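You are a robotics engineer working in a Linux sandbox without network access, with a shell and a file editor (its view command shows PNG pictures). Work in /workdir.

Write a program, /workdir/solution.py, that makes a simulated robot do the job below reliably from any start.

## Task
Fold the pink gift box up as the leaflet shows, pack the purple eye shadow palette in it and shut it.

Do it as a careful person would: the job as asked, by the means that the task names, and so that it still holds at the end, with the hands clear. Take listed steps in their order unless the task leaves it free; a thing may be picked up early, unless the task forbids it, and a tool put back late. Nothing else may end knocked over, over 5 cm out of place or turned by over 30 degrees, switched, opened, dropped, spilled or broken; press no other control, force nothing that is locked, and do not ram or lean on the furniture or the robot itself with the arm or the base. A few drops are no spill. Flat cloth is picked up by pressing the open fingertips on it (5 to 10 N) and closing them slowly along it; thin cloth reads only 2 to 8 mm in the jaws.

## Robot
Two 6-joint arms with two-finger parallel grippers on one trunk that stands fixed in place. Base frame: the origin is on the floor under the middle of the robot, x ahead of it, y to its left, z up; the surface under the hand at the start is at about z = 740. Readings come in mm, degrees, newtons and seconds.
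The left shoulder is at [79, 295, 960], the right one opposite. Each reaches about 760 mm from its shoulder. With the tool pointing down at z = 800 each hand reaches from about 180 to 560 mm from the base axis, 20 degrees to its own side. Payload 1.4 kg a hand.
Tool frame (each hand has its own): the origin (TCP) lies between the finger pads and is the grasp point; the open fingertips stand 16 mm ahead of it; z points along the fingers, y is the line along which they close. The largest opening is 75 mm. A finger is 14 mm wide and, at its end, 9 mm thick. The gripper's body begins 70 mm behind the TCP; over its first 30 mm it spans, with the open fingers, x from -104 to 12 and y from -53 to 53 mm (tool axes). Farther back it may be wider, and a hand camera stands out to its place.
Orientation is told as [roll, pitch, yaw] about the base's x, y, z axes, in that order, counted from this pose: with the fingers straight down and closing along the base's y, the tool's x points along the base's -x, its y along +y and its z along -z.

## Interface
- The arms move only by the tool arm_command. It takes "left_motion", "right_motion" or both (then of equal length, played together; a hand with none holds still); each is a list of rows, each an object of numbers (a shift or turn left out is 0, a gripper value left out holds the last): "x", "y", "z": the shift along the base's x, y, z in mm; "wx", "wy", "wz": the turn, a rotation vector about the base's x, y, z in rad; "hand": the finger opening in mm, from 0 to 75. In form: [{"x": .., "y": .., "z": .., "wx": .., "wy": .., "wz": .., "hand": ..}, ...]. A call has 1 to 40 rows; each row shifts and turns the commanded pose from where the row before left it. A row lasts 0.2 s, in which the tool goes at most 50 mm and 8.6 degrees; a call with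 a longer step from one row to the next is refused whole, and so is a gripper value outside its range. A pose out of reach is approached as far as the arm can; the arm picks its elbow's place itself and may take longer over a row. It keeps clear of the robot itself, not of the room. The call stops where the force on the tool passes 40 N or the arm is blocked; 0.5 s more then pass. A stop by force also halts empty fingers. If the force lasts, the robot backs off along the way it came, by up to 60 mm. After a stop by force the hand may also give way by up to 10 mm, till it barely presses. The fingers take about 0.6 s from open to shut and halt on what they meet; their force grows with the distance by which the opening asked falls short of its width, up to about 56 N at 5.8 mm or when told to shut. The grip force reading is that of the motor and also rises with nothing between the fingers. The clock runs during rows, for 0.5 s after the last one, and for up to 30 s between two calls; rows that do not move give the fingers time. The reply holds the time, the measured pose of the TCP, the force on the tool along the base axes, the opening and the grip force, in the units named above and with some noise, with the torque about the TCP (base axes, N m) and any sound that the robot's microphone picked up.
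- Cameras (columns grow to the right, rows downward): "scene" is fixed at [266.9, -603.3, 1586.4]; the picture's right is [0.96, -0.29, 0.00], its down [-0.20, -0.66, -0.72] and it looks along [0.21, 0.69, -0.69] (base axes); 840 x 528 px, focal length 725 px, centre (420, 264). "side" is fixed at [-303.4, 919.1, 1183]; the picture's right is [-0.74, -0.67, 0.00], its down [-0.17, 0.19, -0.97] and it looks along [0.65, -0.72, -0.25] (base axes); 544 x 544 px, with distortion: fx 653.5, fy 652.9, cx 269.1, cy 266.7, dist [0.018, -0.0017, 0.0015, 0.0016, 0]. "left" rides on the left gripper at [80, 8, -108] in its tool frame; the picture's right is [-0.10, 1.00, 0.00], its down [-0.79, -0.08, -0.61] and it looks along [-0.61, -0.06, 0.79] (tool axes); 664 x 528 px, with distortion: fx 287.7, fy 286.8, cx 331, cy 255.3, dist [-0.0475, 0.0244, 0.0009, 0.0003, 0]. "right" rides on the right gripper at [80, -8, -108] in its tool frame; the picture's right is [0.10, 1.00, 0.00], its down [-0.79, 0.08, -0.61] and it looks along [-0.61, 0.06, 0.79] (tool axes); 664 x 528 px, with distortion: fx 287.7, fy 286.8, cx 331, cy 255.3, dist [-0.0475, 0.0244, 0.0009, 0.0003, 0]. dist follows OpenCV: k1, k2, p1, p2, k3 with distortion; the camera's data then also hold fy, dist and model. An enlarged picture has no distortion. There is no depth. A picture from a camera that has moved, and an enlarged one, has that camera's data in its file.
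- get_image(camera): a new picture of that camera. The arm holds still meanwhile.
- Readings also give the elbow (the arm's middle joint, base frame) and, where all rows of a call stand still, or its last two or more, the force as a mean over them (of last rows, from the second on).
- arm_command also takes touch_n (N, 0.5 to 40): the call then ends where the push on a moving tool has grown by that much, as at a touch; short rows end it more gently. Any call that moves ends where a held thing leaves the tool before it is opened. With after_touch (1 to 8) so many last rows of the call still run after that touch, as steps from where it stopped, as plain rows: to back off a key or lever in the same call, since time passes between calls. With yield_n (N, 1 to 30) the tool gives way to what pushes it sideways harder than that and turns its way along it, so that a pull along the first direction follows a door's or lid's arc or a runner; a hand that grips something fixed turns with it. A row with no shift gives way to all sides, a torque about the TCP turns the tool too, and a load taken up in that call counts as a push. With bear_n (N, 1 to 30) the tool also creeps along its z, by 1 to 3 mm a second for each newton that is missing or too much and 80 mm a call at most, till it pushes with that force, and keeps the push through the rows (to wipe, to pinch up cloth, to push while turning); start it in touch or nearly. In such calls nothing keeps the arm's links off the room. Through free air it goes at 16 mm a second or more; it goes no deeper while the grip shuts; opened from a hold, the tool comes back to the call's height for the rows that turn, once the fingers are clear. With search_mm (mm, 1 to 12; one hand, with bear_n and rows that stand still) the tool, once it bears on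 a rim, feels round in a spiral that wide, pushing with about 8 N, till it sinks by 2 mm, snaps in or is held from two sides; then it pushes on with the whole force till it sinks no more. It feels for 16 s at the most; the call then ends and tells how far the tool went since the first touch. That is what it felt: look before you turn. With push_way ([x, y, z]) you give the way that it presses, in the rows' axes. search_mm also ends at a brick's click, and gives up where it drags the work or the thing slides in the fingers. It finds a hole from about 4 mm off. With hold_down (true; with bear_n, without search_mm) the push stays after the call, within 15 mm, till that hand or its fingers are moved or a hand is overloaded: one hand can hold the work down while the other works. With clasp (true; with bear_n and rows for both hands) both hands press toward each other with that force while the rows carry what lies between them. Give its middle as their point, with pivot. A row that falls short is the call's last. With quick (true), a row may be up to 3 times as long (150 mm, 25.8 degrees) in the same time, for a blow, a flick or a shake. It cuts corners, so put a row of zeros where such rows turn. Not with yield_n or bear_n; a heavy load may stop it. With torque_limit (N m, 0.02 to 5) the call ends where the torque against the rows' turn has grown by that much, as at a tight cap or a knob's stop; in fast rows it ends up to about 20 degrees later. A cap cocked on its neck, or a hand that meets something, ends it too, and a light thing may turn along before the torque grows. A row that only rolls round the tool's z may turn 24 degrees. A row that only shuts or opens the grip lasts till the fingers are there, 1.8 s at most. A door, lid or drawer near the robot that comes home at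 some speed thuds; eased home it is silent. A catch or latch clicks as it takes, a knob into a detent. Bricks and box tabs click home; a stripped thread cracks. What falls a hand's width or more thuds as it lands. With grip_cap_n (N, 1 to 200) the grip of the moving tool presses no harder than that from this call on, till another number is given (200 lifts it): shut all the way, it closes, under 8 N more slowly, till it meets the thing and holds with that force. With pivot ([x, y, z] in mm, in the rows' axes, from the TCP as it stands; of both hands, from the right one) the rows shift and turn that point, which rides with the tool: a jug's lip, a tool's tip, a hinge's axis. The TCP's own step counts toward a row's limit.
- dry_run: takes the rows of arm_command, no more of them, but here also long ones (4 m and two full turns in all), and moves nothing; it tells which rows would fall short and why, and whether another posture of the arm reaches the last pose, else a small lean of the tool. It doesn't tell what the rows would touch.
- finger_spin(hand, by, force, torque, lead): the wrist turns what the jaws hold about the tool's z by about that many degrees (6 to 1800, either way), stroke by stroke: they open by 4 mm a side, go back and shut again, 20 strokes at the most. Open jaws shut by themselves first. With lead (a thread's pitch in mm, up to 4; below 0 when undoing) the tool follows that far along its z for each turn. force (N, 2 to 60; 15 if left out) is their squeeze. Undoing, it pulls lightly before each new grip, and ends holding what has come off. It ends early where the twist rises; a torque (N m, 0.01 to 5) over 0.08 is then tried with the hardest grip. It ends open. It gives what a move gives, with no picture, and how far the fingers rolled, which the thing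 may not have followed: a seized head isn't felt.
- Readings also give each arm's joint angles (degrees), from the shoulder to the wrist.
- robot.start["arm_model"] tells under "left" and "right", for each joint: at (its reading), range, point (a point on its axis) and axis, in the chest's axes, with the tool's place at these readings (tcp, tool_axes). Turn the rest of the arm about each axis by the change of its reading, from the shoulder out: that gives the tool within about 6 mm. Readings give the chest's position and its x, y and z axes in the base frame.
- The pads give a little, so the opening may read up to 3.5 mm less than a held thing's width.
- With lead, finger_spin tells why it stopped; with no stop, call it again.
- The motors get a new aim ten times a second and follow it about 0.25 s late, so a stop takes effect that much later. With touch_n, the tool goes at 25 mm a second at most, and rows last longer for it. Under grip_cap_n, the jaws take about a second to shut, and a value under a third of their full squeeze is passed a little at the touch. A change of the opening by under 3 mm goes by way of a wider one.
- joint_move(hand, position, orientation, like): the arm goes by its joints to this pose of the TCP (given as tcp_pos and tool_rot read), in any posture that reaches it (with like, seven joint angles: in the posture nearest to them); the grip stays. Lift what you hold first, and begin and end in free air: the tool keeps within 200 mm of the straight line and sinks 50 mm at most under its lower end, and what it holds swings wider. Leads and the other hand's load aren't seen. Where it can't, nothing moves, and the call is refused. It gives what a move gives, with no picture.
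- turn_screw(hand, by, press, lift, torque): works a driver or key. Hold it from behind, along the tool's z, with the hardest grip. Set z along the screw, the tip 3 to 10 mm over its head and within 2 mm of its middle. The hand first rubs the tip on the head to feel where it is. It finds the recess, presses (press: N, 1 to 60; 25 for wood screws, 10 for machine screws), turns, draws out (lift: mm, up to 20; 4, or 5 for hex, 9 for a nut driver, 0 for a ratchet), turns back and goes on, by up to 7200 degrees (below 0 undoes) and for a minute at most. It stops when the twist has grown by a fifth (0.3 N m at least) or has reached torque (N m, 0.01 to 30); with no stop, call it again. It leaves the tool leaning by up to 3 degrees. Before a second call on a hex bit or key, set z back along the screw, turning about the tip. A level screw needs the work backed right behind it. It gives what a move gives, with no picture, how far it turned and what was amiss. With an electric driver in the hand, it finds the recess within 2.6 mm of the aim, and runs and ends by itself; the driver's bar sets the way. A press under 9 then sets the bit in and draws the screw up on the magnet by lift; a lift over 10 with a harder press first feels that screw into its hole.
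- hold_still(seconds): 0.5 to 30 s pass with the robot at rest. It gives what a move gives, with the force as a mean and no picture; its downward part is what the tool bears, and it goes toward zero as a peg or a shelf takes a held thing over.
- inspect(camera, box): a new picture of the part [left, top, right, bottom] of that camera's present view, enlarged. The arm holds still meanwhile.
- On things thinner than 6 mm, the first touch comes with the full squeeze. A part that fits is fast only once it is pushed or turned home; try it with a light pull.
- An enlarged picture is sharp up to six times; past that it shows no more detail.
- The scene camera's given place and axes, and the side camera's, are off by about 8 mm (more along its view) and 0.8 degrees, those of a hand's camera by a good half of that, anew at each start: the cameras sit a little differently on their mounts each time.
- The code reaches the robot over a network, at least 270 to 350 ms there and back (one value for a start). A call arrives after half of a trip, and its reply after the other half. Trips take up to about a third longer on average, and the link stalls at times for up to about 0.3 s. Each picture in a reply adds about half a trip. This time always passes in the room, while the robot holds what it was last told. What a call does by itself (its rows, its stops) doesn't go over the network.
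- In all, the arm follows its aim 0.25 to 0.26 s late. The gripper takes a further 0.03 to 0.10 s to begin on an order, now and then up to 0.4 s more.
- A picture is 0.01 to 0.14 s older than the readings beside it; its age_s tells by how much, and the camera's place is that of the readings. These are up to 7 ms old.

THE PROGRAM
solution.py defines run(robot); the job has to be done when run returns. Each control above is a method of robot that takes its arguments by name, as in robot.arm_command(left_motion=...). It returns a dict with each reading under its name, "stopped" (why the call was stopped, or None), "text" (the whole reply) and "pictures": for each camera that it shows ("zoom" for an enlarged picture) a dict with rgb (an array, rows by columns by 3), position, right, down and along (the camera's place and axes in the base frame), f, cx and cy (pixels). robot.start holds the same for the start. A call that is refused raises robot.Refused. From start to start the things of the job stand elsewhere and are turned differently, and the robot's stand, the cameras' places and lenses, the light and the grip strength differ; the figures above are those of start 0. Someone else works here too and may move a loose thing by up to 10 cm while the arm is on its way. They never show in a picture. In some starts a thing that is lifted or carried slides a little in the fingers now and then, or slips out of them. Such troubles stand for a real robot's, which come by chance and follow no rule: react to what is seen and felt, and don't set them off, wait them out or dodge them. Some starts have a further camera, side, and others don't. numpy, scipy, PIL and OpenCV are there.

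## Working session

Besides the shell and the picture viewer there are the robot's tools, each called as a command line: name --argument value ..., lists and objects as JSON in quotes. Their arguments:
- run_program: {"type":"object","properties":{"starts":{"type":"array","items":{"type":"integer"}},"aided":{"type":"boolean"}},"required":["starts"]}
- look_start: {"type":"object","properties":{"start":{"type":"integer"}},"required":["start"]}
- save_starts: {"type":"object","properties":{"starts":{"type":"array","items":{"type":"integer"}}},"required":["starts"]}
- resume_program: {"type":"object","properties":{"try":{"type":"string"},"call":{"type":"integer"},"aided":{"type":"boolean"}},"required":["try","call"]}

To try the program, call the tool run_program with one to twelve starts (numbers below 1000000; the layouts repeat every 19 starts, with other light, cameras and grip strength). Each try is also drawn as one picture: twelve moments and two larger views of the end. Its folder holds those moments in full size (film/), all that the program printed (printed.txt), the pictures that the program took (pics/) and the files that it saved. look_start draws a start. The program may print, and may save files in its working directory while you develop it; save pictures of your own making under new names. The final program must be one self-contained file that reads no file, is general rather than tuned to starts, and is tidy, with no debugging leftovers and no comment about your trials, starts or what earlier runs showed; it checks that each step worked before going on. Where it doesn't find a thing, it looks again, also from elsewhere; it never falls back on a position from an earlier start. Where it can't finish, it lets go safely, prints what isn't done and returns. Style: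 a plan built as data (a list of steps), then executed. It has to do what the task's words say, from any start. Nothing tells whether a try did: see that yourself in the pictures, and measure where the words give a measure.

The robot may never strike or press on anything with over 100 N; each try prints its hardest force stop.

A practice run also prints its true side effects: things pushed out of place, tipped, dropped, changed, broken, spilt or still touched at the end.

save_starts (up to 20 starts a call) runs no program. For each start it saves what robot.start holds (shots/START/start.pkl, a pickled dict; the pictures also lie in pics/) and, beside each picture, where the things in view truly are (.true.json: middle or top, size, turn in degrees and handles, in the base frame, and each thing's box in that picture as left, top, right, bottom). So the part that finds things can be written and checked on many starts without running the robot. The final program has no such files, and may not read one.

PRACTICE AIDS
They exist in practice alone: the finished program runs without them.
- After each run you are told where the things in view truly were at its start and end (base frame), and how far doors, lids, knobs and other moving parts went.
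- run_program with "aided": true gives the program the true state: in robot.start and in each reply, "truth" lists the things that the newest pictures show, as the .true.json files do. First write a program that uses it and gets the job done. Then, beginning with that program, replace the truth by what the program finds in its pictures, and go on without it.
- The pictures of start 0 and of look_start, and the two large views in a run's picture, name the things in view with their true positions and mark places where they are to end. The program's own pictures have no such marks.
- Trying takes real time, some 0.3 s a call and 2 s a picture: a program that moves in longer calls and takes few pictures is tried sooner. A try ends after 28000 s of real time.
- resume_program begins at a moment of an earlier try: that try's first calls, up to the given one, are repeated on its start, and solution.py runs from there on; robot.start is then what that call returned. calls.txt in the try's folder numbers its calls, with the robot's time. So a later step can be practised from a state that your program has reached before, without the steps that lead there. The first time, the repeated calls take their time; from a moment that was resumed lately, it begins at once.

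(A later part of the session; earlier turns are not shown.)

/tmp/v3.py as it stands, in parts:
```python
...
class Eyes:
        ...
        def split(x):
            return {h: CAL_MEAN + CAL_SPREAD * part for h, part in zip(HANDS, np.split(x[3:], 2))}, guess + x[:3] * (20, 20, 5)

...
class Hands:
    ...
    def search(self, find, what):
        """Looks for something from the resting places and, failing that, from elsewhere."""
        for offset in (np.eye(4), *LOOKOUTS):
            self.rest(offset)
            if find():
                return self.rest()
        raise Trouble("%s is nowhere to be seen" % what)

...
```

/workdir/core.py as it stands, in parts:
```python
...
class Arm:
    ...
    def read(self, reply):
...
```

```bash
cd /workdir && cat > /tmp/rs2.py <<'E'
import glob,re
for f in sorted(glob.glob('/workdir/runs/05[7-8]*/say.txt')+glob.glob('/workdir/runs/060*/say.txt')):
    L=open(f).read().split('\n')
    try: i=next(k for k,l in enumerate(L) if 'step roll' in l)
    except StopIteration: continue
    out=[]
    for l in L[i+1:i+6]:
        m=re.search(r'(curl|harder) \[(.*?)\] tilt (\S+) F \[(.*?)\] w (\S+).*fL=(\S+) fR=(\S+) sL=(\S+) sR=(\S+) top=(\S+) front=(\S+)',l)
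        if m: out.append('p(%s) t%s F(%s) w%.0f e%.0f,%.0f s%.0f,%.0f'%(','.join(x.strip('.') for x in m[2].split()),m[3],','.join(x.strip('.') for x in m[4].split()),float(m[5]),*[float(m[k].strip('?')) for k in (6,7,8,9)]))
    print(f[23:26],' | '.join(out[:3]))
E
python /tmp/rs2.py; sed -n '/step roll/,$p' runs/057_start168/say.txt | cut -c1-170 | head -48
```

```text
152 p(-9,-1,40) t-52 F(-5,0,-1) w40 e102,103 s78,77 | p(-15,1,39) t-17 F(-0,0,-13) w34 e108,109 s87,87 | p(-6,-1,2) t1 F(0,-0,-4) w30 e90,90 s90,90
154 p(-9,-0,41) t-52 F(-5,0,-1) w41 e96,98 s78,78 | p(-18,0,40) t-17 F(-1,1,-13) w34 e108,111 s86,86 | p(-6,-2,2) t1 F(-0,0,-4) w30 e90,90 s90,90
155 p(-8,-2,42) t-52 F(-6,-0,-2) w40 e95,96 s78,77 | p(-14,-1,40) t-17 F(0,-0,-12) w34 e103,107 s85,85 | p(1,-4,2) t2 F(-0,-0,-2) w30 e90,90 s90,90
156 p(-10,-1,42) t-52 F(-4,-0,-0) w40 e98,100 s78,76 | p(-16,-0,38) t-16 F(1,0,-11) w33 e102,106 s87,87 | p(-8,-2,1) t1 F(0,-0,-3) w30 e90,90 s90,90
161 p(-8,-1,42) t-52 F(-6,-0,-1) w40 e99,100 s78,77 | p(-6,1,22) t-14 F(1,-1,-7) w34 e90,90 s90,90 | p(-8,-0,6) t0 F(0,0,0) w31 e89,89 s89,89
165 p(-12,-1,39) t-52 F(-3,-0,0) w40 e102,104 s79,78 | p(-16,-1,38) t-16 F(1,0,-12) w34 e103,104 s87,87 | p(-11,-2,2) t0 F(1,0,-4) w30 e90,90 s90,90
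168 p(-9,0,41) t-52 F(-5,-0,-1) w40 e96,98 s78,77 | p(-15,1,39) t-17 F(0,-1,-12) w34 e97,105 s85,86 | p(-5,-1,2) t1 F(0,0,0) w30 e89,89 s86,86
170 p(-8,-2,42) t-52 F(-6,0,-2) w40 e99,100 s78,77 | p(-14,-1,40) t-17 F(0,-0,-13) w34 e107,110 s87,87 | p(1,-5,2) t2 F(-1,-0,-3) w30 e90,90 s90,90
171 p(-10,-0,41) t-52 F(-4,-0,-0) w40 e98,98 s77,77 | p(-12,1,32) t-16 F(1,-0,-9) w34 e93,98 s87,89 | p(1,-5,2) t2 F(-0,0,-7) w31 e92,92 s90,90
172 p(-9,0,43) t-52 F(-5,-0,-0) w40 e94,97 s78,76 | p(-9,1,24) t-14 F(1,-0,-6) w34 e89,89 s89,89 | p(-2,-3,2) t2 F(-0,0,-7) w31 e90,90 s90,90
173 p(-11,1,43) t-52 F(-4,-0,-0) w40 e98,101 s78,76 | p(-17,2,43) t-17 F(-1,1,-14) w33 e105,110 s84,84 | p(0,-3,1) t2 F(-1,0,-7) w31 e90,90 s90,90
174 p(-10,-1,43) t-52 F(-5,0,-1) w40 e92,98 s79,75 | p(-16,1,40) t-17 F(1,-0,-12) w34 e98,109 s84,85 | p(-2,-1,2) t2 F(-0,-1,-8) w31 e90,90 s90,90
175 p(-10,-0,41) t-52 F(-5,-0,-1) w40 e98,100 s78,77 | p(-14,1,38) t-16 F(0,-0,-11) w34 e98,105 s86,87 | p(-4,-0,1) t1 F(0,-0,-7) w31 e90,90 s90,90
176 p(-10,-1,43) t-52 F(-4,0,-0) w40 e99,102 s78,76 | p(-14,0,38) t-16 F(0,-0,-11) w34 e97,105 s86,87 | p(-3,-2,2) t2 F(-0,-0,-7) w30 e89,89 s89,89
178 p(-9,-1,42) t-52 F(-5,0,-1) w40 e94,97 s78,76 | p(-16,0,39) t-17 F(1,-0,-12) w34 e99,106 s85,86 | p(3,-3,1) t2 F(-0,-0,-7) w31 e92,92 s90,90
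179 p(-10,-0,40) t-52 F(-5,0,-0) w40 e101,102 s78,78 | p(-14,0,39) t-16 F(0,-0,-12) w34 e104,106 s86,87 | p(-8,-1,2) t1 F(1,-0,-7) w31 e90,90 s90,90
180 p(-9,-0,42) t-52 F(-5,-0,-1) w40 e97,100 s78,76 | p(-14,1,39) t-16 F(0,-0,-12) w34 e99,106 s85,86 | p(0,-2,2) t2 F(-0,-1,-8) w31 e90,90 s90,90
181 p(-8,-1,44) t-52 F(-6,0,-1) w41 e92,95 s78,76 | p(-16,2,39) t-16 F(0,-0,-11) w34 e98,107 s85,87 | p(1,-3,2) t2 F(-1,-1,-7) w31 e90,90 s90,90
182 p(-10,-0,42) t-52 F(-5,-0,-1) w40 e97,99 s78,77 | p(-16,2,39) t-17 F(0,-1,-12) w33 e104,106 s86,87 | p(-3,-0,1) t1 F(-0,-1,-7) w31 e90,90 s90,90
211 p(-9,-0,43) t-52 F(-5,-0,-1) w40 e93,97 s78,76 | p(-16,2,39) t-17 F(-0,1,-12) w34 e96,104 s86,87 | p(-5,-2,4) t0 F(-0,-0,-9) w32 e90,90 s90,90
213 p(-10,-0,42) t-52 F(-5,0,-1) w40 e94,97 s78,76 | p(-15,1,36) t-16 F(1,-0,-10) w34 e96,102 s86,87 | p(-1,-3,1) t2 F(-0,-0,-7) w31 e92,92 s90,90
214 p(-10,-0,42) t-52 F(-5,-0,-1) w40 e96,100 s79,77 | p(-15,1,40) t-16 F(0,-0,-12) w34 e102,109 s85,86 | p(-3,-2,1) t1 F(0,-1,-7) w31 e90,90 s90,90
318 step roll the front wall over the ears and click it home
   325 curl [-9.  0. 41.] tilt -52 F [-5. -0. -1.] w 40.1 g 1 inner=18.9 fL=95.6 fR=98.0 sL=78.2 sR=76.7 top=53.7 front=84.8
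   326 curl [-15.   1.  39.] tilt -17 F [  0.  -1. -12.] w 33.7 g 1 inner=33.6 fL=97.1 fR=105.1 sL=84.8 sR=85.7 top=63.7 front=90.9
   329 curl [-5. -1.  2.] tilt 1 F [0. 0. 0.] w 30.3 g 2 inner=106.9 fL=89.4 fR=89.4 sL=86.4 sR=86.4 top=41.3 front=88.1
   330 clinch [-7. -1.  2.] tilt -0 F [0. 0. 2.] w 20.6 g 1 inner=110.5 top=53.1 front=89.1
   331 clinch [-4. -2.  2.] tilt -0 F [0. 0. 3.] w 11.4 g 2 inner=118.0 top=58.1 front=90.3
   332 clinch [-3. -2.  2.] tilt 0 F [0. 0. 3.] w 12.8 g 2 inner=114.2 top=60.0 front=89.9
   333 clinch [-3. -2.  2.] tilt 0 F [0. 0. 3.] w 8.4 g 40 inner=117.9 top=61.7 front=90.5
   334 clinch [-3. -2.  2.] tilt -0 F [0. 0. 3.] w 9.1 g 17 inner=116.1 top=63.6 front=90.4
   335 clinch [-3. -2.  2.] tilt -0 F [0. 0. 3.] w 8.2 g 40 inner=115.8 top=64.0 front=90.3
   336 clinch [-3. -2.  2.] tilt -0 F [0. 0. 3.] w 8.5 g 16 inner=115.9 top=63.8 front=90.3
   337 clinch [-5. -2.  4.] tilt -0 F [0. 0. 3.] w 12.9 g 1 inner=112.3 top=61.6 front=89.8
   FIT 343 t=973 q 0.99 [373.  46.  -4.] err [-1.8  1.5 -0.3] front 49/51, top 56/35, inner 46/68
343 step roll the front wall over the ears and click it home
   348 curl [-9. -1. 40.] tilt -51 F [-4. -0.  1.] w 40.1 g 1 inner=67.4 fL=88.1 fR=88.1 sL=79.7 sR=79.6 top=34.1 front=83.8
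   349 curl [-15.  -1.  31.] tilt -20 F [-4.  0. -2.] w 33.4 g 3 inner=84.2 fL=93.2 fR=93.2 sL=81.7 sR=81.7 top=31.7 front=90.6
   352 curl [-35.   3.  34.] tilt -20 F [0. 0. 0.] w 31.1 g 7 inner=87.1 fL=88.1 fR=88.1 sL=87.2 sR=87.2 top=35.7 front=77.0
   353 harder [-39.   3.  30.] tilt -16 F [0. 0. 0.] w 29.8 g 1 inner=90.5 fL=88.8 fR=88.8 sL=89.3 sR=89.3 top=40.1 front=79.3
   354 harder [-16.   2.   1.] tilt -0 F [  2.  -1. -14.] w 30.0 g 1 inner=103.3 fL=89.4 fR=89.4 sL=88.6 sR=88.6 top=54.5 front=87.8
   355 clinch [-16.   1.   2.] tilt -1 F [0. 0. 0.] w 20.3 g 2 inner=107.5 top=55.7 front=88.9
   356 clinch [-1. -1.  3.] tilt 1 F [-0.  0.  2.] w 13.0 g 1 inner=114.3 top=59.9 front=89.9
   357 clinch [ 2. -0.  3.] tilt 1 F [-0.  0.  2.] w 12.1 g 1 inner=114.5 top=60.3 front=90.0
   358 clinch [ 3. -0.  3.] tilt 1 F [-0. -0.  2.] w 8.3 g 37 inner=117.7 top=61.9 front=90.5
   359 clinch [2. 1. 4.] tilt 1 F [-0. -0.  1.] w 8.8 g 14 inner=116.7 top=63.0 front=90.4
   360 clinch [2. 1. 5.] tilt 1 F [-1. -0.  1.] w 8.4 g 36 inner=116.7 top=62.9 front=90.4
   361 clinch [2. 1. 5.] tilt 1 F [-1. -0.  1.] w 8.7 g 15 inner=116.2 top=63.4 front=90.4
   362 clinch [1. 1. 5.] tilt 1 F [-1. -0.  1.] w 12.7 g 1 inner=112.6 top=61.8 front=89.8
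   FIT 368 t=1043 q 0.98 [372.  37.  -4.] err [-2.2  2.  -0.4] front 49/52, top 56/35, inner 47/68
368 step roll the front wall over the ears and click it home
   374 curl [-10.  -2.  40.] tilt -52 F [-3. -0.  0.] w 40.2 g 2 inner=67.3 fL=89.2 fR=89.2 sL=79.7 sR=79.6 top=33.7 front=86.6
375 TROUBLE a move was stopped
   FIT 383 t=1087 q 0.98 [374.  52.  -4.] err [-0.8  0.6 -0.2] front 49/52, top 55/33, inner 44/68
383 step roll the front wall over the ears and click it home
   389 curl [-10.  -1.  40.] tilt -52 F [-4. -0. -0.] w 40.2 g 2 inner=66.8 fL=88.4 fR=88.4 sL=79.3 sR=79.3 top=33.2 front=85.4
   390 curl [-16.  -1.  35.] tilt -21 F [-4.  0. -5.] w 33.9 g 2 inner=76.9 fL=94.1 fR=94.1 sL=80.4 sR=80.4 top=29.0 front=91.1
   393 curl [-28.   7.  18.] tilt -4 F [ 2. -1. -8.] w 29.7 g 2 inner=101.7 fL=89.3 fR=89.3 sL=84.5 sR=84.5 top=41.2 front=88.4
   394 clinch [-19.   5.  14.] tilt -2 F [0. 0. 0.] w 20.3 g 2 inner=108.7 top=51.8 front=89.0
   395 clinch [-8.  3. 10.] tilt -1 F [ 0. -0. -2.] w 11.9 g 4 inner=114.8 top=59.7 front=89.9
   396 clinch [-4.  2.  7.] tilt -0 F [ 0. -0. -0.] w 12.8 g 2 inner=112.3 top=61.6 front=89.8
   397 clinch [-4.  1.  7.] tilt -0 F [ 0. -0. -0.] w 8.0 g 40 inner=116.3 top=63.4 front=90.4
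   398 clinch [-3.  1.  7.] tilt 0 F [ 0. -0. -0.] w 9.1 g 4 inner=116.1 top=63.5 front=90.4
   399 clinch [-3.  1.  7.] tilt 0 F [ 0. -0. -0.] w 8.3 g 41 inner=116.1 top=63.6 front=90.4
   400 clinch [-3.  1.  6.] tilt -0 F [ 0. -0. -0.] w 9.0 g 4 inner=115.9 top=63.7 front=90.3
   401 clinch [-4.  0.  6.] tilt 0 F [-0. -0.  0.] w 13.5 g 1 inner=112.0 top=61.7 front=89.7
   FIT 407 t=1155 q 0.99 [373.  38.  -3.] err [-1.8  1.8 -0.1] front 49/52, top 56/35, inner 47/68
407 step roll the front wall over the ears and click it home
   413 curl [-10.  -2.  39.] tilt -51 F [-3.  0.  1.] w 39.7 g 1 inner=67.7 fL=89.4 fR=89.5 sL=80.0 sR=79.8 top=33.9 front=86.8
   414 curl [-16.  -3.  34.] tilt -21 F [-4.  0. -3.] w 34.2 g 2 inner=77.6 fL=94.1 fR=94.1 sL=80.8 sR=80.8 top=30.2 front=91.1
```

```bash
cd /workdir && cat lab.py
```

```text
"""my own small physics stand-in for the robot (development only)"""
import numpy as np, mujoco, cv2
from scipy.spatial.transform import Rotation as Rot
from core import *
import vis
LONG={'sideL':'left side','sideR':'right side','fearL':'left front ear','fearR':'right front ear','bearL':'left back ear','bearR':'right back ear','front':'front wall','top':'wall top','inner':'inner wall','back':'back wall','lid':'lid','flap':'lid flap','wingL':'left lid wing','wingR':'right lid wing'}
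CREASE={'side':106,'fear':38,'bear':38,'front':153,'top':178,'inner':148,'back':153,'lid':145,'flap':134,'wing':90}
S=lambda *a:' '.join('%.6f'%(x/1000) for x in np.ravel(a))
def build(mu,mut,mup):
    assets=[]
    def mesh(n,pts): assets.append('<mesh name="%s" vertex="%s"/>'%(n,S(pts))); return n
    def panel(n,org):
        par,pt,ax,poly=vis.PANELS[n]; p=np.array(poly,float)
        if n=='base': p=p*[.985,.98]
        if n[:4]=='side': p=p*[1,.99]
        o=vec(pt[0],pt[1],0)*(np.abs(np.array([ax[1],ax[0],0])))
        a=cv2.contourArea(p.astype(np.float32))
        pts=[(x-o[0],y-o[1],z) for x,y in p for z in(-1.5,1.5)]
        if n[1:4]=='ear': pts=[(x,y,z*.15 if abs(x)<80 else z) for x,y,z in pts]+[(x*1.12,y,z) for x,y,z in pts if abs(x)<80]
        g='<geom name="%s" type="mesh" mesh="%s" mass="%f" class="card"/>'%(n,mesh(n,pts),a*0.55e-6)
        kids=''.join(panel(k,o) for k in vis.PANELS if vis.PANELS[k][0]==n and k[:3]!='tab')
        j='<freejoint name="box"/>' if par is None else '<joint name="%s" axis="%d %d 0" range="-60 180" stiffness="1" frictionloss="%f" damping="%f" armature="2e-5"/>'%(n,*ax,1e-4*min(153,CREASE[n.rstrip('LR')]),3e-5*CREASE[n.rstrip('LR')])
        return '<body name="%s" pos="%s">%s%s%s</body>'%(n,S(o-org),j,g,kids)
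    def arm(h):
        s=-1 if h=='left' else 1; fl=np.radians([.2,.6,.55,.6,.3,.25])*[80,80,80,10,10,10]*.6
        J=lambda i,ax,ref=0:'<joint name="%s%d" axis="%s" ref="%f" frictionloss="%f" damping="%f" armature="%f" solimpfriction=".999 .9999 .001" solreffriction=".004 1"/>'%(h,i,ax,ref,fl[i],[5,5,5,1.,1.,.6][i],[.03,.03,.03,.002,.002,.002][i])
        I=lambda m,z:'<inertial pos="0 0 %f" mass="%f" diaginertia=".002 .002 .001"/>'%(z,m)
        def finger(k,n):
            gs=''.join(f'<geom name="{h}{n}{i}" type="box" size="{S((x1-x0)/2,t/2,(z1-z0)/2)}" pos="{S((x0+x1)/2,k*t/2,-(z0+z1)/2)}" class="hand"/>' for i,(z0,z1,x0,x1,t) in enumerate(((0,9.3,-7,7,8),(9.3,28,-31,7,8.5),(28,47,-50,8,13),(47,66,-72,10,15),(66,86,-104,12,15.5))))
            return f'<body name="{h}{n}" gravcomp="1"><joint name="{h}{n}" type="slide" axis="0 {k} 0" range="-.003 .0378" damping="150" armature=".2"/><inertial pos="0 0 -.04" mass=".07" diaginertia="1e-4 1e-4 1e-4"/>{gs}</body>'
        hand=f'''<body name="{h}hand" pos="{S(44,0,182.3)}" gravcomp="1">{I(.4,-.11)}<geom name="{h}body" type="box" size="{S(58,50,15)}" pos="{S(-46,0,-101)}" class="hand"/><geom name="{h}motor" type="cylinder" size="{S(34,45)}" pos="{S(-44,0,-160)}" class="hand"/><geom name="{h}cam" type="box" size="{S(22,22,20)}" pos="{S(88,-8*s,-138)}" class="hand"/>{finger(1,'A')}{finger(-1,'B')}</body>'''
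        b=lambda pos,j,i,inner,g='':'<body pos="%s" gravcomp="1">%s%s%s%s</body>'%(S(*pos),j,i,g,inner)
        cap=lambda L,r,n:f'<geom name="{h}{n}" type="capsule" fromto="0 0 0 0 0 {L/1000}" size="{r/1000}" class="hand"/>'
        return b((60,-300*s,960),J(0,'0 0 1'),I(.3,0),b((20,0,0),J(1,'0 1 0'),I(1.2,.13),b((0,0,264),J(2,'0 1 0',13.76),I(1,.12),b((0,0,252.2),J(3,'0 1 0',-13.76),I(.45,.04),b((0,0,74),J(4,'1 0 0'),I(.4,0),b((0,0,0),J(5,'0 0 1'),I(.1,.02),hand)),cap(74,35,'wrist')),cap(252,32,'fore'))))
    box=panel('base',vec(0,0,0)); arms=arm('left').replace('class="hand"','class="handL"')+arm('right').replace('class="hand"','class="handR"')
    act=''.join(f'<position joint="{h}{i}" kp="{k}"/>' for h in HANDS for i,k in enumerate([80,80,80,10,10,10]))+''.join(f'<position joint="{h}A" kp="{2*2*9700}" forcerange="-112 112"/>' for h in HANDS)
    eq=''.join(f'<joint joint1="{h}A" joint2="{h}B" solref=".003 1" solimp=".99 .999 .001"/>' for h in HANDS)
    eq+=''.join(f'<joint name="latch{n}" joint1="{n}" polycoef="1.5708 0 0 0 0" active="false" solref=".01 1" solimp=".99 .999 .001"/>' for n in('front','top','inner'))
    return f'''<mujoco><option timestep=".001" cone="elliptic" impratio="10" integrator="implicitfast"/><default><geom solref=".003 1" solimp=".98 .999 .0005"/>
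<default class="card"><geom friction="{mup}" contype="1" conaffinity="7"/></default><default class="handL"><geom friction="{mu}" contype="2" conaffinity="5" mass="0"/></default><default class="handR"><geom friction="{mu}" contype="4" conaffinity="3" mass="0"/></default></default>
<asset>{''.join(assets)}</asset><worldbody><geom name="table" type="plane" size="2 2 .1" pos="0 0 .74" priority="1" friction="{mut}" conaffinity="7"/>{box}<body name="pal" pos="0.4 -0.6 .749"><freejoint name="pal"/><geom name="pal" type="box" size=".048 .027 .009" mass=".08" class="card"/></body>{arms}</worldbody><equality>{eq}</equality><actuator>{act}</actuator></mujoco>'''
class Lab:
    class Refused(Exception): pass
    def __init__(s,box,ang={},k=0.003,My=.002,mu=.7,mut=.45,mup=.65,q0=None):
        s.m=m=mujoco.MjModel.from_xml_string(build(mu,mut,mup)); s.d=d=mujoco.MjData(m); s.names=list(LONG)
        s.ix=np.array([m.joint(n).qposadr[0] for n in s.names]); s.rest=np.array([float(ang.get(n,0)) for n in s.names]); s.peak=np.where(s.rest>18,s.rest/.59,np.where(s.rest>1,s.rest+13,0)); s.jid=[m.joint(n).id for n in s.names]; s.My=np.array([My*CREASE[n.rstrip('LR')] for n in s.names])
        for n in s.names: m.jnt_stiffness[m.joint(n).id]=k*CREASE[n.rstrip('LR')]; d.joint(n).qpos=np.radians(ang.get(n,0))
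        s.place('box',box,741.5)
        s.arm={}; s.cmd={}; s.asked={h:75. for h in HANDS}; s.set=dict(s.asked); s.cap={h:200 for h in HANDS}; s.log=[]; s.latched=False; s.frames=[]; s.worst={}
        for i,h in enumerate(HANDS):
            a=Arm.__new__(Arm); a.root=shift(60,300 if h=='left' else -300,960); s.arm[h]=a
            s.cmd[h]=shift(280,330 if h=='left' else -330,930)@DOWN@inv(TIP); q=np.radians(a.solve(s.cmd[h]@TIP))
            for j in range(6): d.joint(h+str(j)).qpos=q[j]
            d.ctrl[6*i:6*i+6]=q; d.joint(h+'A').qpos=d.joint(h+'B').qpos=d.ctrl[12+i]=.0375
        s.run(.2); d.time=0; s.start=s.reply()
    def place(s,n,p,z): s.d.joint(n).qpos=np.r_[p[0]/1000,p[1]/1000,z/1000,np.cos(np.radians(p[2])/2),0,0,np.sin(np.radians(p[2])/2)]
    def width(s,h): return 1000*float(s.d.joint(h+'A').qpos[0]+s.d.joint(h+'B').qpos[0])
    def q(s,h): return np.degrees([s.d.joint(h+str(j)).qpos[0] for j in range(6)])
    def angles(s): return dict(zip(s.names,np.degrees(s.d.qpos[s.ix])))
    def run(s,t,aims=None):
        d=s.d; n=int(round(t/.01)); c0=d.ctrl[:12].copy()
        for k in range(n):
            if aims is not None: d.ctrl[:12]=c0+(aims-c0)*(k+1)/n
            for i,h in enumerate(HANDS):
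                w=s.width(h); tgt=s.asked[h] if s.asked[h]>0 else -4.; v=1.25 if s.cap[h]>60 or tgt>s.set[h] else .22
                s.set[h]=max(s.set[h]+np.clip(tgt-s.set[h],-v,v),w-min(s.cap[h]*.65,56)/9.7); d.ctrl[12+i]=s.set[h]/2000
            a=np.degrees(d.qpos[s.ix]); s.peak=P=np.maximum(s.peak,a); over=np.maximum(P-14,0)
            fast=np.maximum(14,.42*P+8*np.minimum(1,over/25)); slow=np.maximum(13,.41*P)
            s.rest=np.maximum(s.rest,a-fast); s.rest+=np.clip(np.where(a-s.rest>9,P-slow-s.rest,0),0,None)*.01/3*(over>0); s.rest=np.minimum(s.rest,a+fast)
            s.m.qpos_spring[s.ix]=np.radians(s.rest); s.m.jnt_stiffness[s.jid]=s.My*(.76+.24*np.exp(-over/12))/np.radians(fast)
            if not s.latched and a[6]>80 and abs(a[7]+a[8]-180)<6 and abs(a[7]-90)<12:
                s.latched=True; d.eq_active[2:5]=1; s.log.append('click')
            mujoco.mj_step(s.m,d,10)
    def contacts(s,least=.5):
        out={}; f=np.zeros(6)
        for i,c in enumerate(s.d.contact):
            mujoco.mj_contactForce(s.m,s.d,i,f); k=tuple(sorted((s.m.geom(c.geom1).name,s.m.geom(c.geom2).name))); out[k]=out.get(k,0)+f[0]
        return {'-'.join(k).replace('left','l').replace('right','r'):round(v,1) for k,v in out.items() if v>least and not('table' in k and ('base' in k or 'pal' in k))}
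    def pose(s,n):
        b=s.d.body(n); T=shift(*(b.xpos*1000)); T[:3,:3]=b.xmat.reshape(3,3); return T
    def reply(s):
        r=dict(stopped=None,text='\n'.join(s.log),clock=round(s.d.time,1),pictures={},heard='click' if 'click' in s.log else None); s.log=[]
        for i,h in enumerate(HANDS):
            q=s.q(h); g=-1 if h=='left' else 1; T=s.arm[h].chain(q)[6]@inv(TIP)
            r[h+'_joint angles']=[g*q[0],q[1],0,q[2],q[3],g*q[4]+90,g*q[5]]; r[h+'_tcp_pos']=list(T[:3,3])
            r[h+'_tool_rot']=list(Rot.from_matrix((T@inv(DOWN))[:3,:3]).as_euler('xyz',degrees=True)); r[h+'_grip_width']=max(0,s.width(h)); r[h+'_grasp_force']=max(0,-s.d.actuator_force[12+i]/2)
        yaw=lambda T:np.degrees(np.arctan2(T[1,0],T[0,0])); B=s.pose('base'); P=s.pose('pal')
        r['truth']=[dict(name='pink gift box',centre=B[:3,3],yaw=yaw(B),tilt=np.degrees(np.arccos(min(1,B[2,2])))),dict(name='purple eye shadow palette',centre=P[:3,3],yaw=yaw(P))]+[dict(name='pink gift box '+LONG[n],now=round(a,1)) for n,a in s.angles().items()]
        return r
    def arm_command(s,left_motion=None,right_motion=None,grip_cap_n=None,**k):
        mo={'left':left_motion,'right':right_motion}
        for h in HANDS:
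            if mo[h] and grip_cap_n: s.cap[h]=grip_cap_n
        for j in range(len(left_motion or right_motion)):
            aims=s.d.ctrl[:12].copy()
            for i,h in enumerate(HANDS):
                if not mo[h]: continue
                row=mo[h][j]; v=vec(*(row.get(c,0) for c in('x','y','z','wx','wy','wz')))
                if np.linalg.norm(v[:3])>50 or np.linalg.norm(v[3:])>np.radians(8.6): raise s.Refused('row too long %s'%row)
                T=twist(np.r_[0,0,0,np.degrees(v[3:])])@s.cmd[h]; T[:3,3]=s.cmd[h][:3,3]+v[:3]; s.cmd[h]=T
                aims[6*i:6*i+6]=np.radians(s.arm[h].solve(T@TIP)); s.asked[h]=row.get('hand',s.asked[h])
            s.run(.2,aims); s.watch()
        s.run(.4); s.watch(); return s.reply()
    def watch(s):
        for h in HANDS:
            lag=np.linalg.norm((s.arm[h].chain(s.q(h))[6]@inv(TIP))[:3,3]-s.cmd[h][:3,3])
            if lag>108 and not any('lag' in l for l in s.log): s.log.append('%s lag %.0f'%(h,lag))
        for k,v in s.contacts(.05).items():
            if any(w in k for w in('body','motor','cam','wrist','fore')) and k not in s.worst: s.worst[k]=v; s.log.append('HIT %s %s'%(k,v))
        s.frames.append((s.d.time,s.d.qpos.copy(),s.angles(),s.contacts()))
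    def hold_still(s,seconds): s.run(min(seconds,4)); return s.reply()
    def dry_run(s,**k): return dict(text='')
    def get_image(s,camera): return s.reply()
    def trace(s,names,t0=0,t1=1e9,every=1):
        for t,_,a,c in [f for f in s.frames if t0<=f[0]<=t1][::every]: print('%5.1f'%t,' '.join('%s=%.0f'%(n,a[n]) for n in names),' '.join('%s:%s'%kv for kv in c.items()))
    def picture(s,times,view,half=(110,70),scale=2,cols=4,out='/tmp/m.png',low=12,skip=()):
        """view: frame whose x is right and z up; parallel rays along its +y"""
        d=mujoco.MjData(s.m); ims=[]
        for t in times:
            f=min(s.frames,key=lambda f:abs(f[0]-t)); d.qpos[:]=f[1]; mujoco.mj_kinematics(s.m,d); polys=[]
            for g in range(s.m.ngeom):
                n=s.m.geom(g).name; ty=s.m.geom_type[g]; sz=s.m.geom_size[g]
                if ty==0 or any(k in n for k in skip): continue
                if ty==7: i=s.m.geom_dataid[g]; P=s.m.mesh_vert[s.m.mesh_vertadr[i]:][:s.m.mesh_vertnum[i]]
                elif ty==6: P=np.array([(x,y,z) for x in(-1,1) for y in(-1,1) for z in(-1,1)])*sz
                else: P=np.array([(sz[0]*np.cos(a),sz[0]*np.sin(a),z*sz[1]) for a in np.arange(8)*np.pi/4 for z in(-1,1)])
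                P=apply(inv(view),(P@d.geom_xmat[g].reshape(3,3).T+d.geom_xpos[g])*1000); polys.append((n,P))
            im=np.full((2*half[1]*scale,2*half[0]*scale,3),255,np.uint8)
            px=lambda P:np.round(np.c_[P[:,0]+half[0],2*half[1]-low-P[:,2]]*scale).astype(np.int32)
            for n,P in sorted(polys,key=lambda p:-p[1][:,1].mean()):
                col=(200,0,0) if n[:4]=='left' else (0,130,0) if n[:5]=='right' else (0,0,230) if n[-1] not in 'LR' else (200,120,230)
                cv2.polylines(im,[cv2.convexHull(px(P))],True,col,1,cv2.LINE_AA)
            cv2.putText(im,'%.1f'%f[0],(3,14),0,.45,(0,0,0),1); im[:,-1]=0; im[-1]=0; ims.append(im)
        while len(ims)%cols: ims.append(ims[0]*0+255)
        cv2.imwrite(out,np.vstack([np.hstack(ims[i:i+cols]) for i in range(0,len(ims),cols)]))
def lab(box,ang={},err=0,seed=0,**k):
    import dev
    sim=Lab(box,ang,**k); robot=dev.Spy(sim); body=Body(robot); rs=np.random.RandomState(seed)
    for a in body.arms.values():
        a.cal=np.zeros(24); a.cal[12:15]=rs.randn(3)*err; a.cal[3:6]=rs.randn(3)*err*.1; a.resync(); a.lost=False; a.opening=75
    return sim,robot,body
```

```bash
cd /workdir && ls && wc -l core.py vis.py track.py see.py hands.py skills.py job.py
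```

```text
__pycache__
build.py
core.py
dev.py
feas.py
ghost.py
hands.py
job.py
lab.py
labjob.py
mont.py
old
pics
resume.txt
runs
see.py
shots
skills.py
solution.py
start0
stub.py
track.py
vdata.py
vdata2.py
vis.py
xlib.py
  338 core.py
  224 vis.py
  211 track.py
  155 see.py
  208 hands.py
  563 skills.py
  167 job.py
 1866 total
```

```bash
cd /workdir && cat job.py
```

```text
from skills import *


def clearance(place):
    """How far a palette that lies so stays from all the places that the blank will cover."""
    P = rim_of(place, PALETTE)
    distances = [np.linalg.norm(P - CENTRE, axis=1).min() - 205]
    for box in (FOR_FRONT_EARS, FOR_BACK_EARS, FOR_LID):
        out = np.abs((P - box[:2]) @ rz(box[2])[:2, :2] - (0, 43)) - (82, 194)
        distances.append(np.where(out.max(1) > 0, np.linalg.norm(out.clip(0), axis=1), out.max(1)).min())
    return min(distances)


class Job(Folder):
    """The steps that need a choice, and the tests of whether a step is done."""

    def __init__(self, body, eyes):
        super().__init__(body, eyes)
        self.measured = self.squeezed = self.laid = False
        self.first_side, self.presses = None, 0

    def look(self, palette=False):
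        self.search(self.eyes.find_box if self.measured else self.eyes.find_blank, "the box")
        if palette:
            self.search(self.eyes.find_palette, "the palette")
        self.show("LOOK")

    def at(self, place):
        return np.linalg.norm((self.eyes.box - place)[:2]) < 18 and abs(wrap(self.eyes.box[2] - place[2])) < 6

    def centred(self):
        return np.linalg.norm(self.eyes.middle() - CENTRE) < 30

    def measure(self):
        self.measure_arms()
        self.measured = True

    def palette_clear(self):
        return clearance(self.eyes.palette) > 4 and self.can_carry(self.eyes.palette, FOR_LID, 20)

    def park_palette(self):
        """Lays the palette on bare table that the blank will not need, within easy reach."""
        now, options = self.eyes.palette, []
        if not self.can_carry(now, now, 30):
            return self.free_palette()
        for place in np.array(list(product(range(330, 580, 10), range(-260, -30, 10), range(0, 180, 20))), float):
            room = min(clearance(place), self.eyes.room_for(place))
            options.append((min(room, 35) - np.linalg.norm((place - now)[:2]) / 50, room, place))
        options.sort(key=first, reverse=True)
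        for least, lean in ((12, 10), (12, 20), (6, 20)):
            for _, room, place in options:
                if room > least and self.can_carry(place, FOR_LID, lean, 8) and self.can_carry(now, place, 30):
                    self.show("park", place, room)
                    return self.move_palette(place)
        self.free_palette()

    def far_side(self):
        """The side that lies further from the robot at first: the table is sure to be under it."""
        self.first_side = self.first_side or max(("sideL", "sideR"), key=lambda name: self.hinge(name)[0, 3])
        return self.first_side

    def front_rolled(self):
        return self.eyes.angles["front"] > 80 and self.eyes.curl() > 160

    def front_locked(self):
        """The tabs were heard to click home or, as a click can go unheard, were squeezed and pressed many times over."""
        return self.front_rolled() and not self.squeezed and self.presses >= (1 if self.body.clicks else 6)

    def lock_front(self):
        """Does what the front wall needs next: rolling over, pressing home, or squeezing once more."""
        press, self.squeezed = self.squeezed and self.front_rolled(), False
        if press:
            self.press_front()
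            self.presses += 1
            self.eyes.angles.update(fearL=90, fearR=90)
            return
        if self.eyes.angles["front"] < 75:
            self.roll()
        else:
            self.squeeze_front()
        self.squeezed = True

    def pack(self):
        self.laid = False
        self.laid = self.centre_palette() if self.eyes.palette_in_box() else self.move_palette(self.eyes.box, CARD)

    def packed(self):
        return self.laid and self.eyes.palette_in_box()

    def shut(self):
        return self.eyes.angles["back"] > 80 and self.eyes.angles["back"] + self.eyes.angles["lid"] > 176


Step = namedtuple("Step", "what act done tries place palette", defaults=(None, False))


def bent(name, least):
    return lambda job: job.eyes.angles[name] >= least


def bending(what, act, name, least, tries, place, **options):
    """A step that bends one part till it stays at the least angle."""
    return Step(what, lambda job: act(job, name, **options), bent(name, least), tries, place)


PLAN = [
    Step("slide the blank to the middle", Job.drag, Job.centred, 6),
    Step("measure the arms", Job.measure, lambda job: job.measured, 3),
    Step("put the palette aside", Job.park_palette, Job.palette_clear, 6, palette=True),
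    Step("fold the first side up", lambda job: job.fold_side(job.far_side()), lambda job: bent(job.far_side(), 76)(job), 20),
    bending("fold the left side up", Job.fold_side, "sideL", 76, 20, FOR_SIDES),
    bending("fold the right side up", Job.fold_side, "sideR", 76, 20, FOR_SIDES),
    bending("turn the left front ear in", Job.turn_ear, "fearL", 70, 4, FOR_FRONT_EARS, to=135),
    bending("turn the right front ear in", Job.turn_ear, "fearR", 70, 4, FOR_FRONT_EARS, to=135),
    bending("turn the left back ear in", Job.turn_ear, "bearL", 84, 4, FOR_BACK_EARS, to=156),
    bending("turn the right back ear in", Job.turn_ear, "bearR", 84, 4, FOR_BACK_EARS, to=156),
    Step("lift the inner wall", Job.lift_inner, lambda job: job.eyes.curl() >= 11, 12, FOR_BACK_EARS),
    Step("raise the front wall", Job.shovel, bent("front", 28), 3, FOR_BACK_EARS),
    Step("crease the top of the front wall", Job.nip, lambda job: job.eyes.curl() >= 48, 3, FOR_LID),
    Step("roll the front wall over the ears and click it home", Job.lock_front, Job.front_locked, 18, FOR_LID),
    Step("stand the back wall up", Job.stand_back, bent("back", 42), 5, FOR_LID),
    bending("fold the right wing in", Job.turn_wing, "wingR", 86, 5, FOR_RIGHT_WING),
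    bending("fold the left wing in", Job.turn_wing, "wingL", 86, 5, FOR_LEFT_WING),
    Step("fold the flap in", Job.turn_flap, bent("flap", 56), 5, FOR_LID),
    Step("pack the palette", Job.pack, Job.packed, 6, palette=True),
    Step("shut the lid", Job.shut_lid, Job.shut, 4),
]


def carry_out(job, step):
    """Tries a step till a look shows that it is done, first bringing the box to where the arms can do it."""
    tries = moves = 0
    if job.eyes.box is None or step.palette:
        job.look(step.palette)
    while not step.done(job):
        if tries == step.tries or moves == 10:
            raise Trouble("it did not work in %d tries" % tries)
        try:
            if step.place is None or job.at(step.place):
                tries += 1
                job.show("step", step.what)
                step.act(job)
            else:
                moves += 1
                job.show("move", step.place)
                job.repose(step.place)
        except (Trouble, job.body.robot.Refused) as trouble:
            print("%s: %s" % (step.what, trouble))
            job.show("TROUBLE", trouble)
            job.let_go()
        job.look(step.palette)


def execute(job, plan):
    for number, step in enumerate(plan):
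        try:
            carry_out(job, step)
        except (Trouble, job.body.robot.Refused) as trouble:
            job.let_go()
            print("Stopped, because %s. Not done: %s." % (trouble, "; ".join(left.what for left in plan[number:])))
            return
    print("The box is folded, the palette is in it and the lid is shut.")


def run(robot):
    body = Body(robot)
    execute(Job(body, Eyes(body)), PLAN)
```

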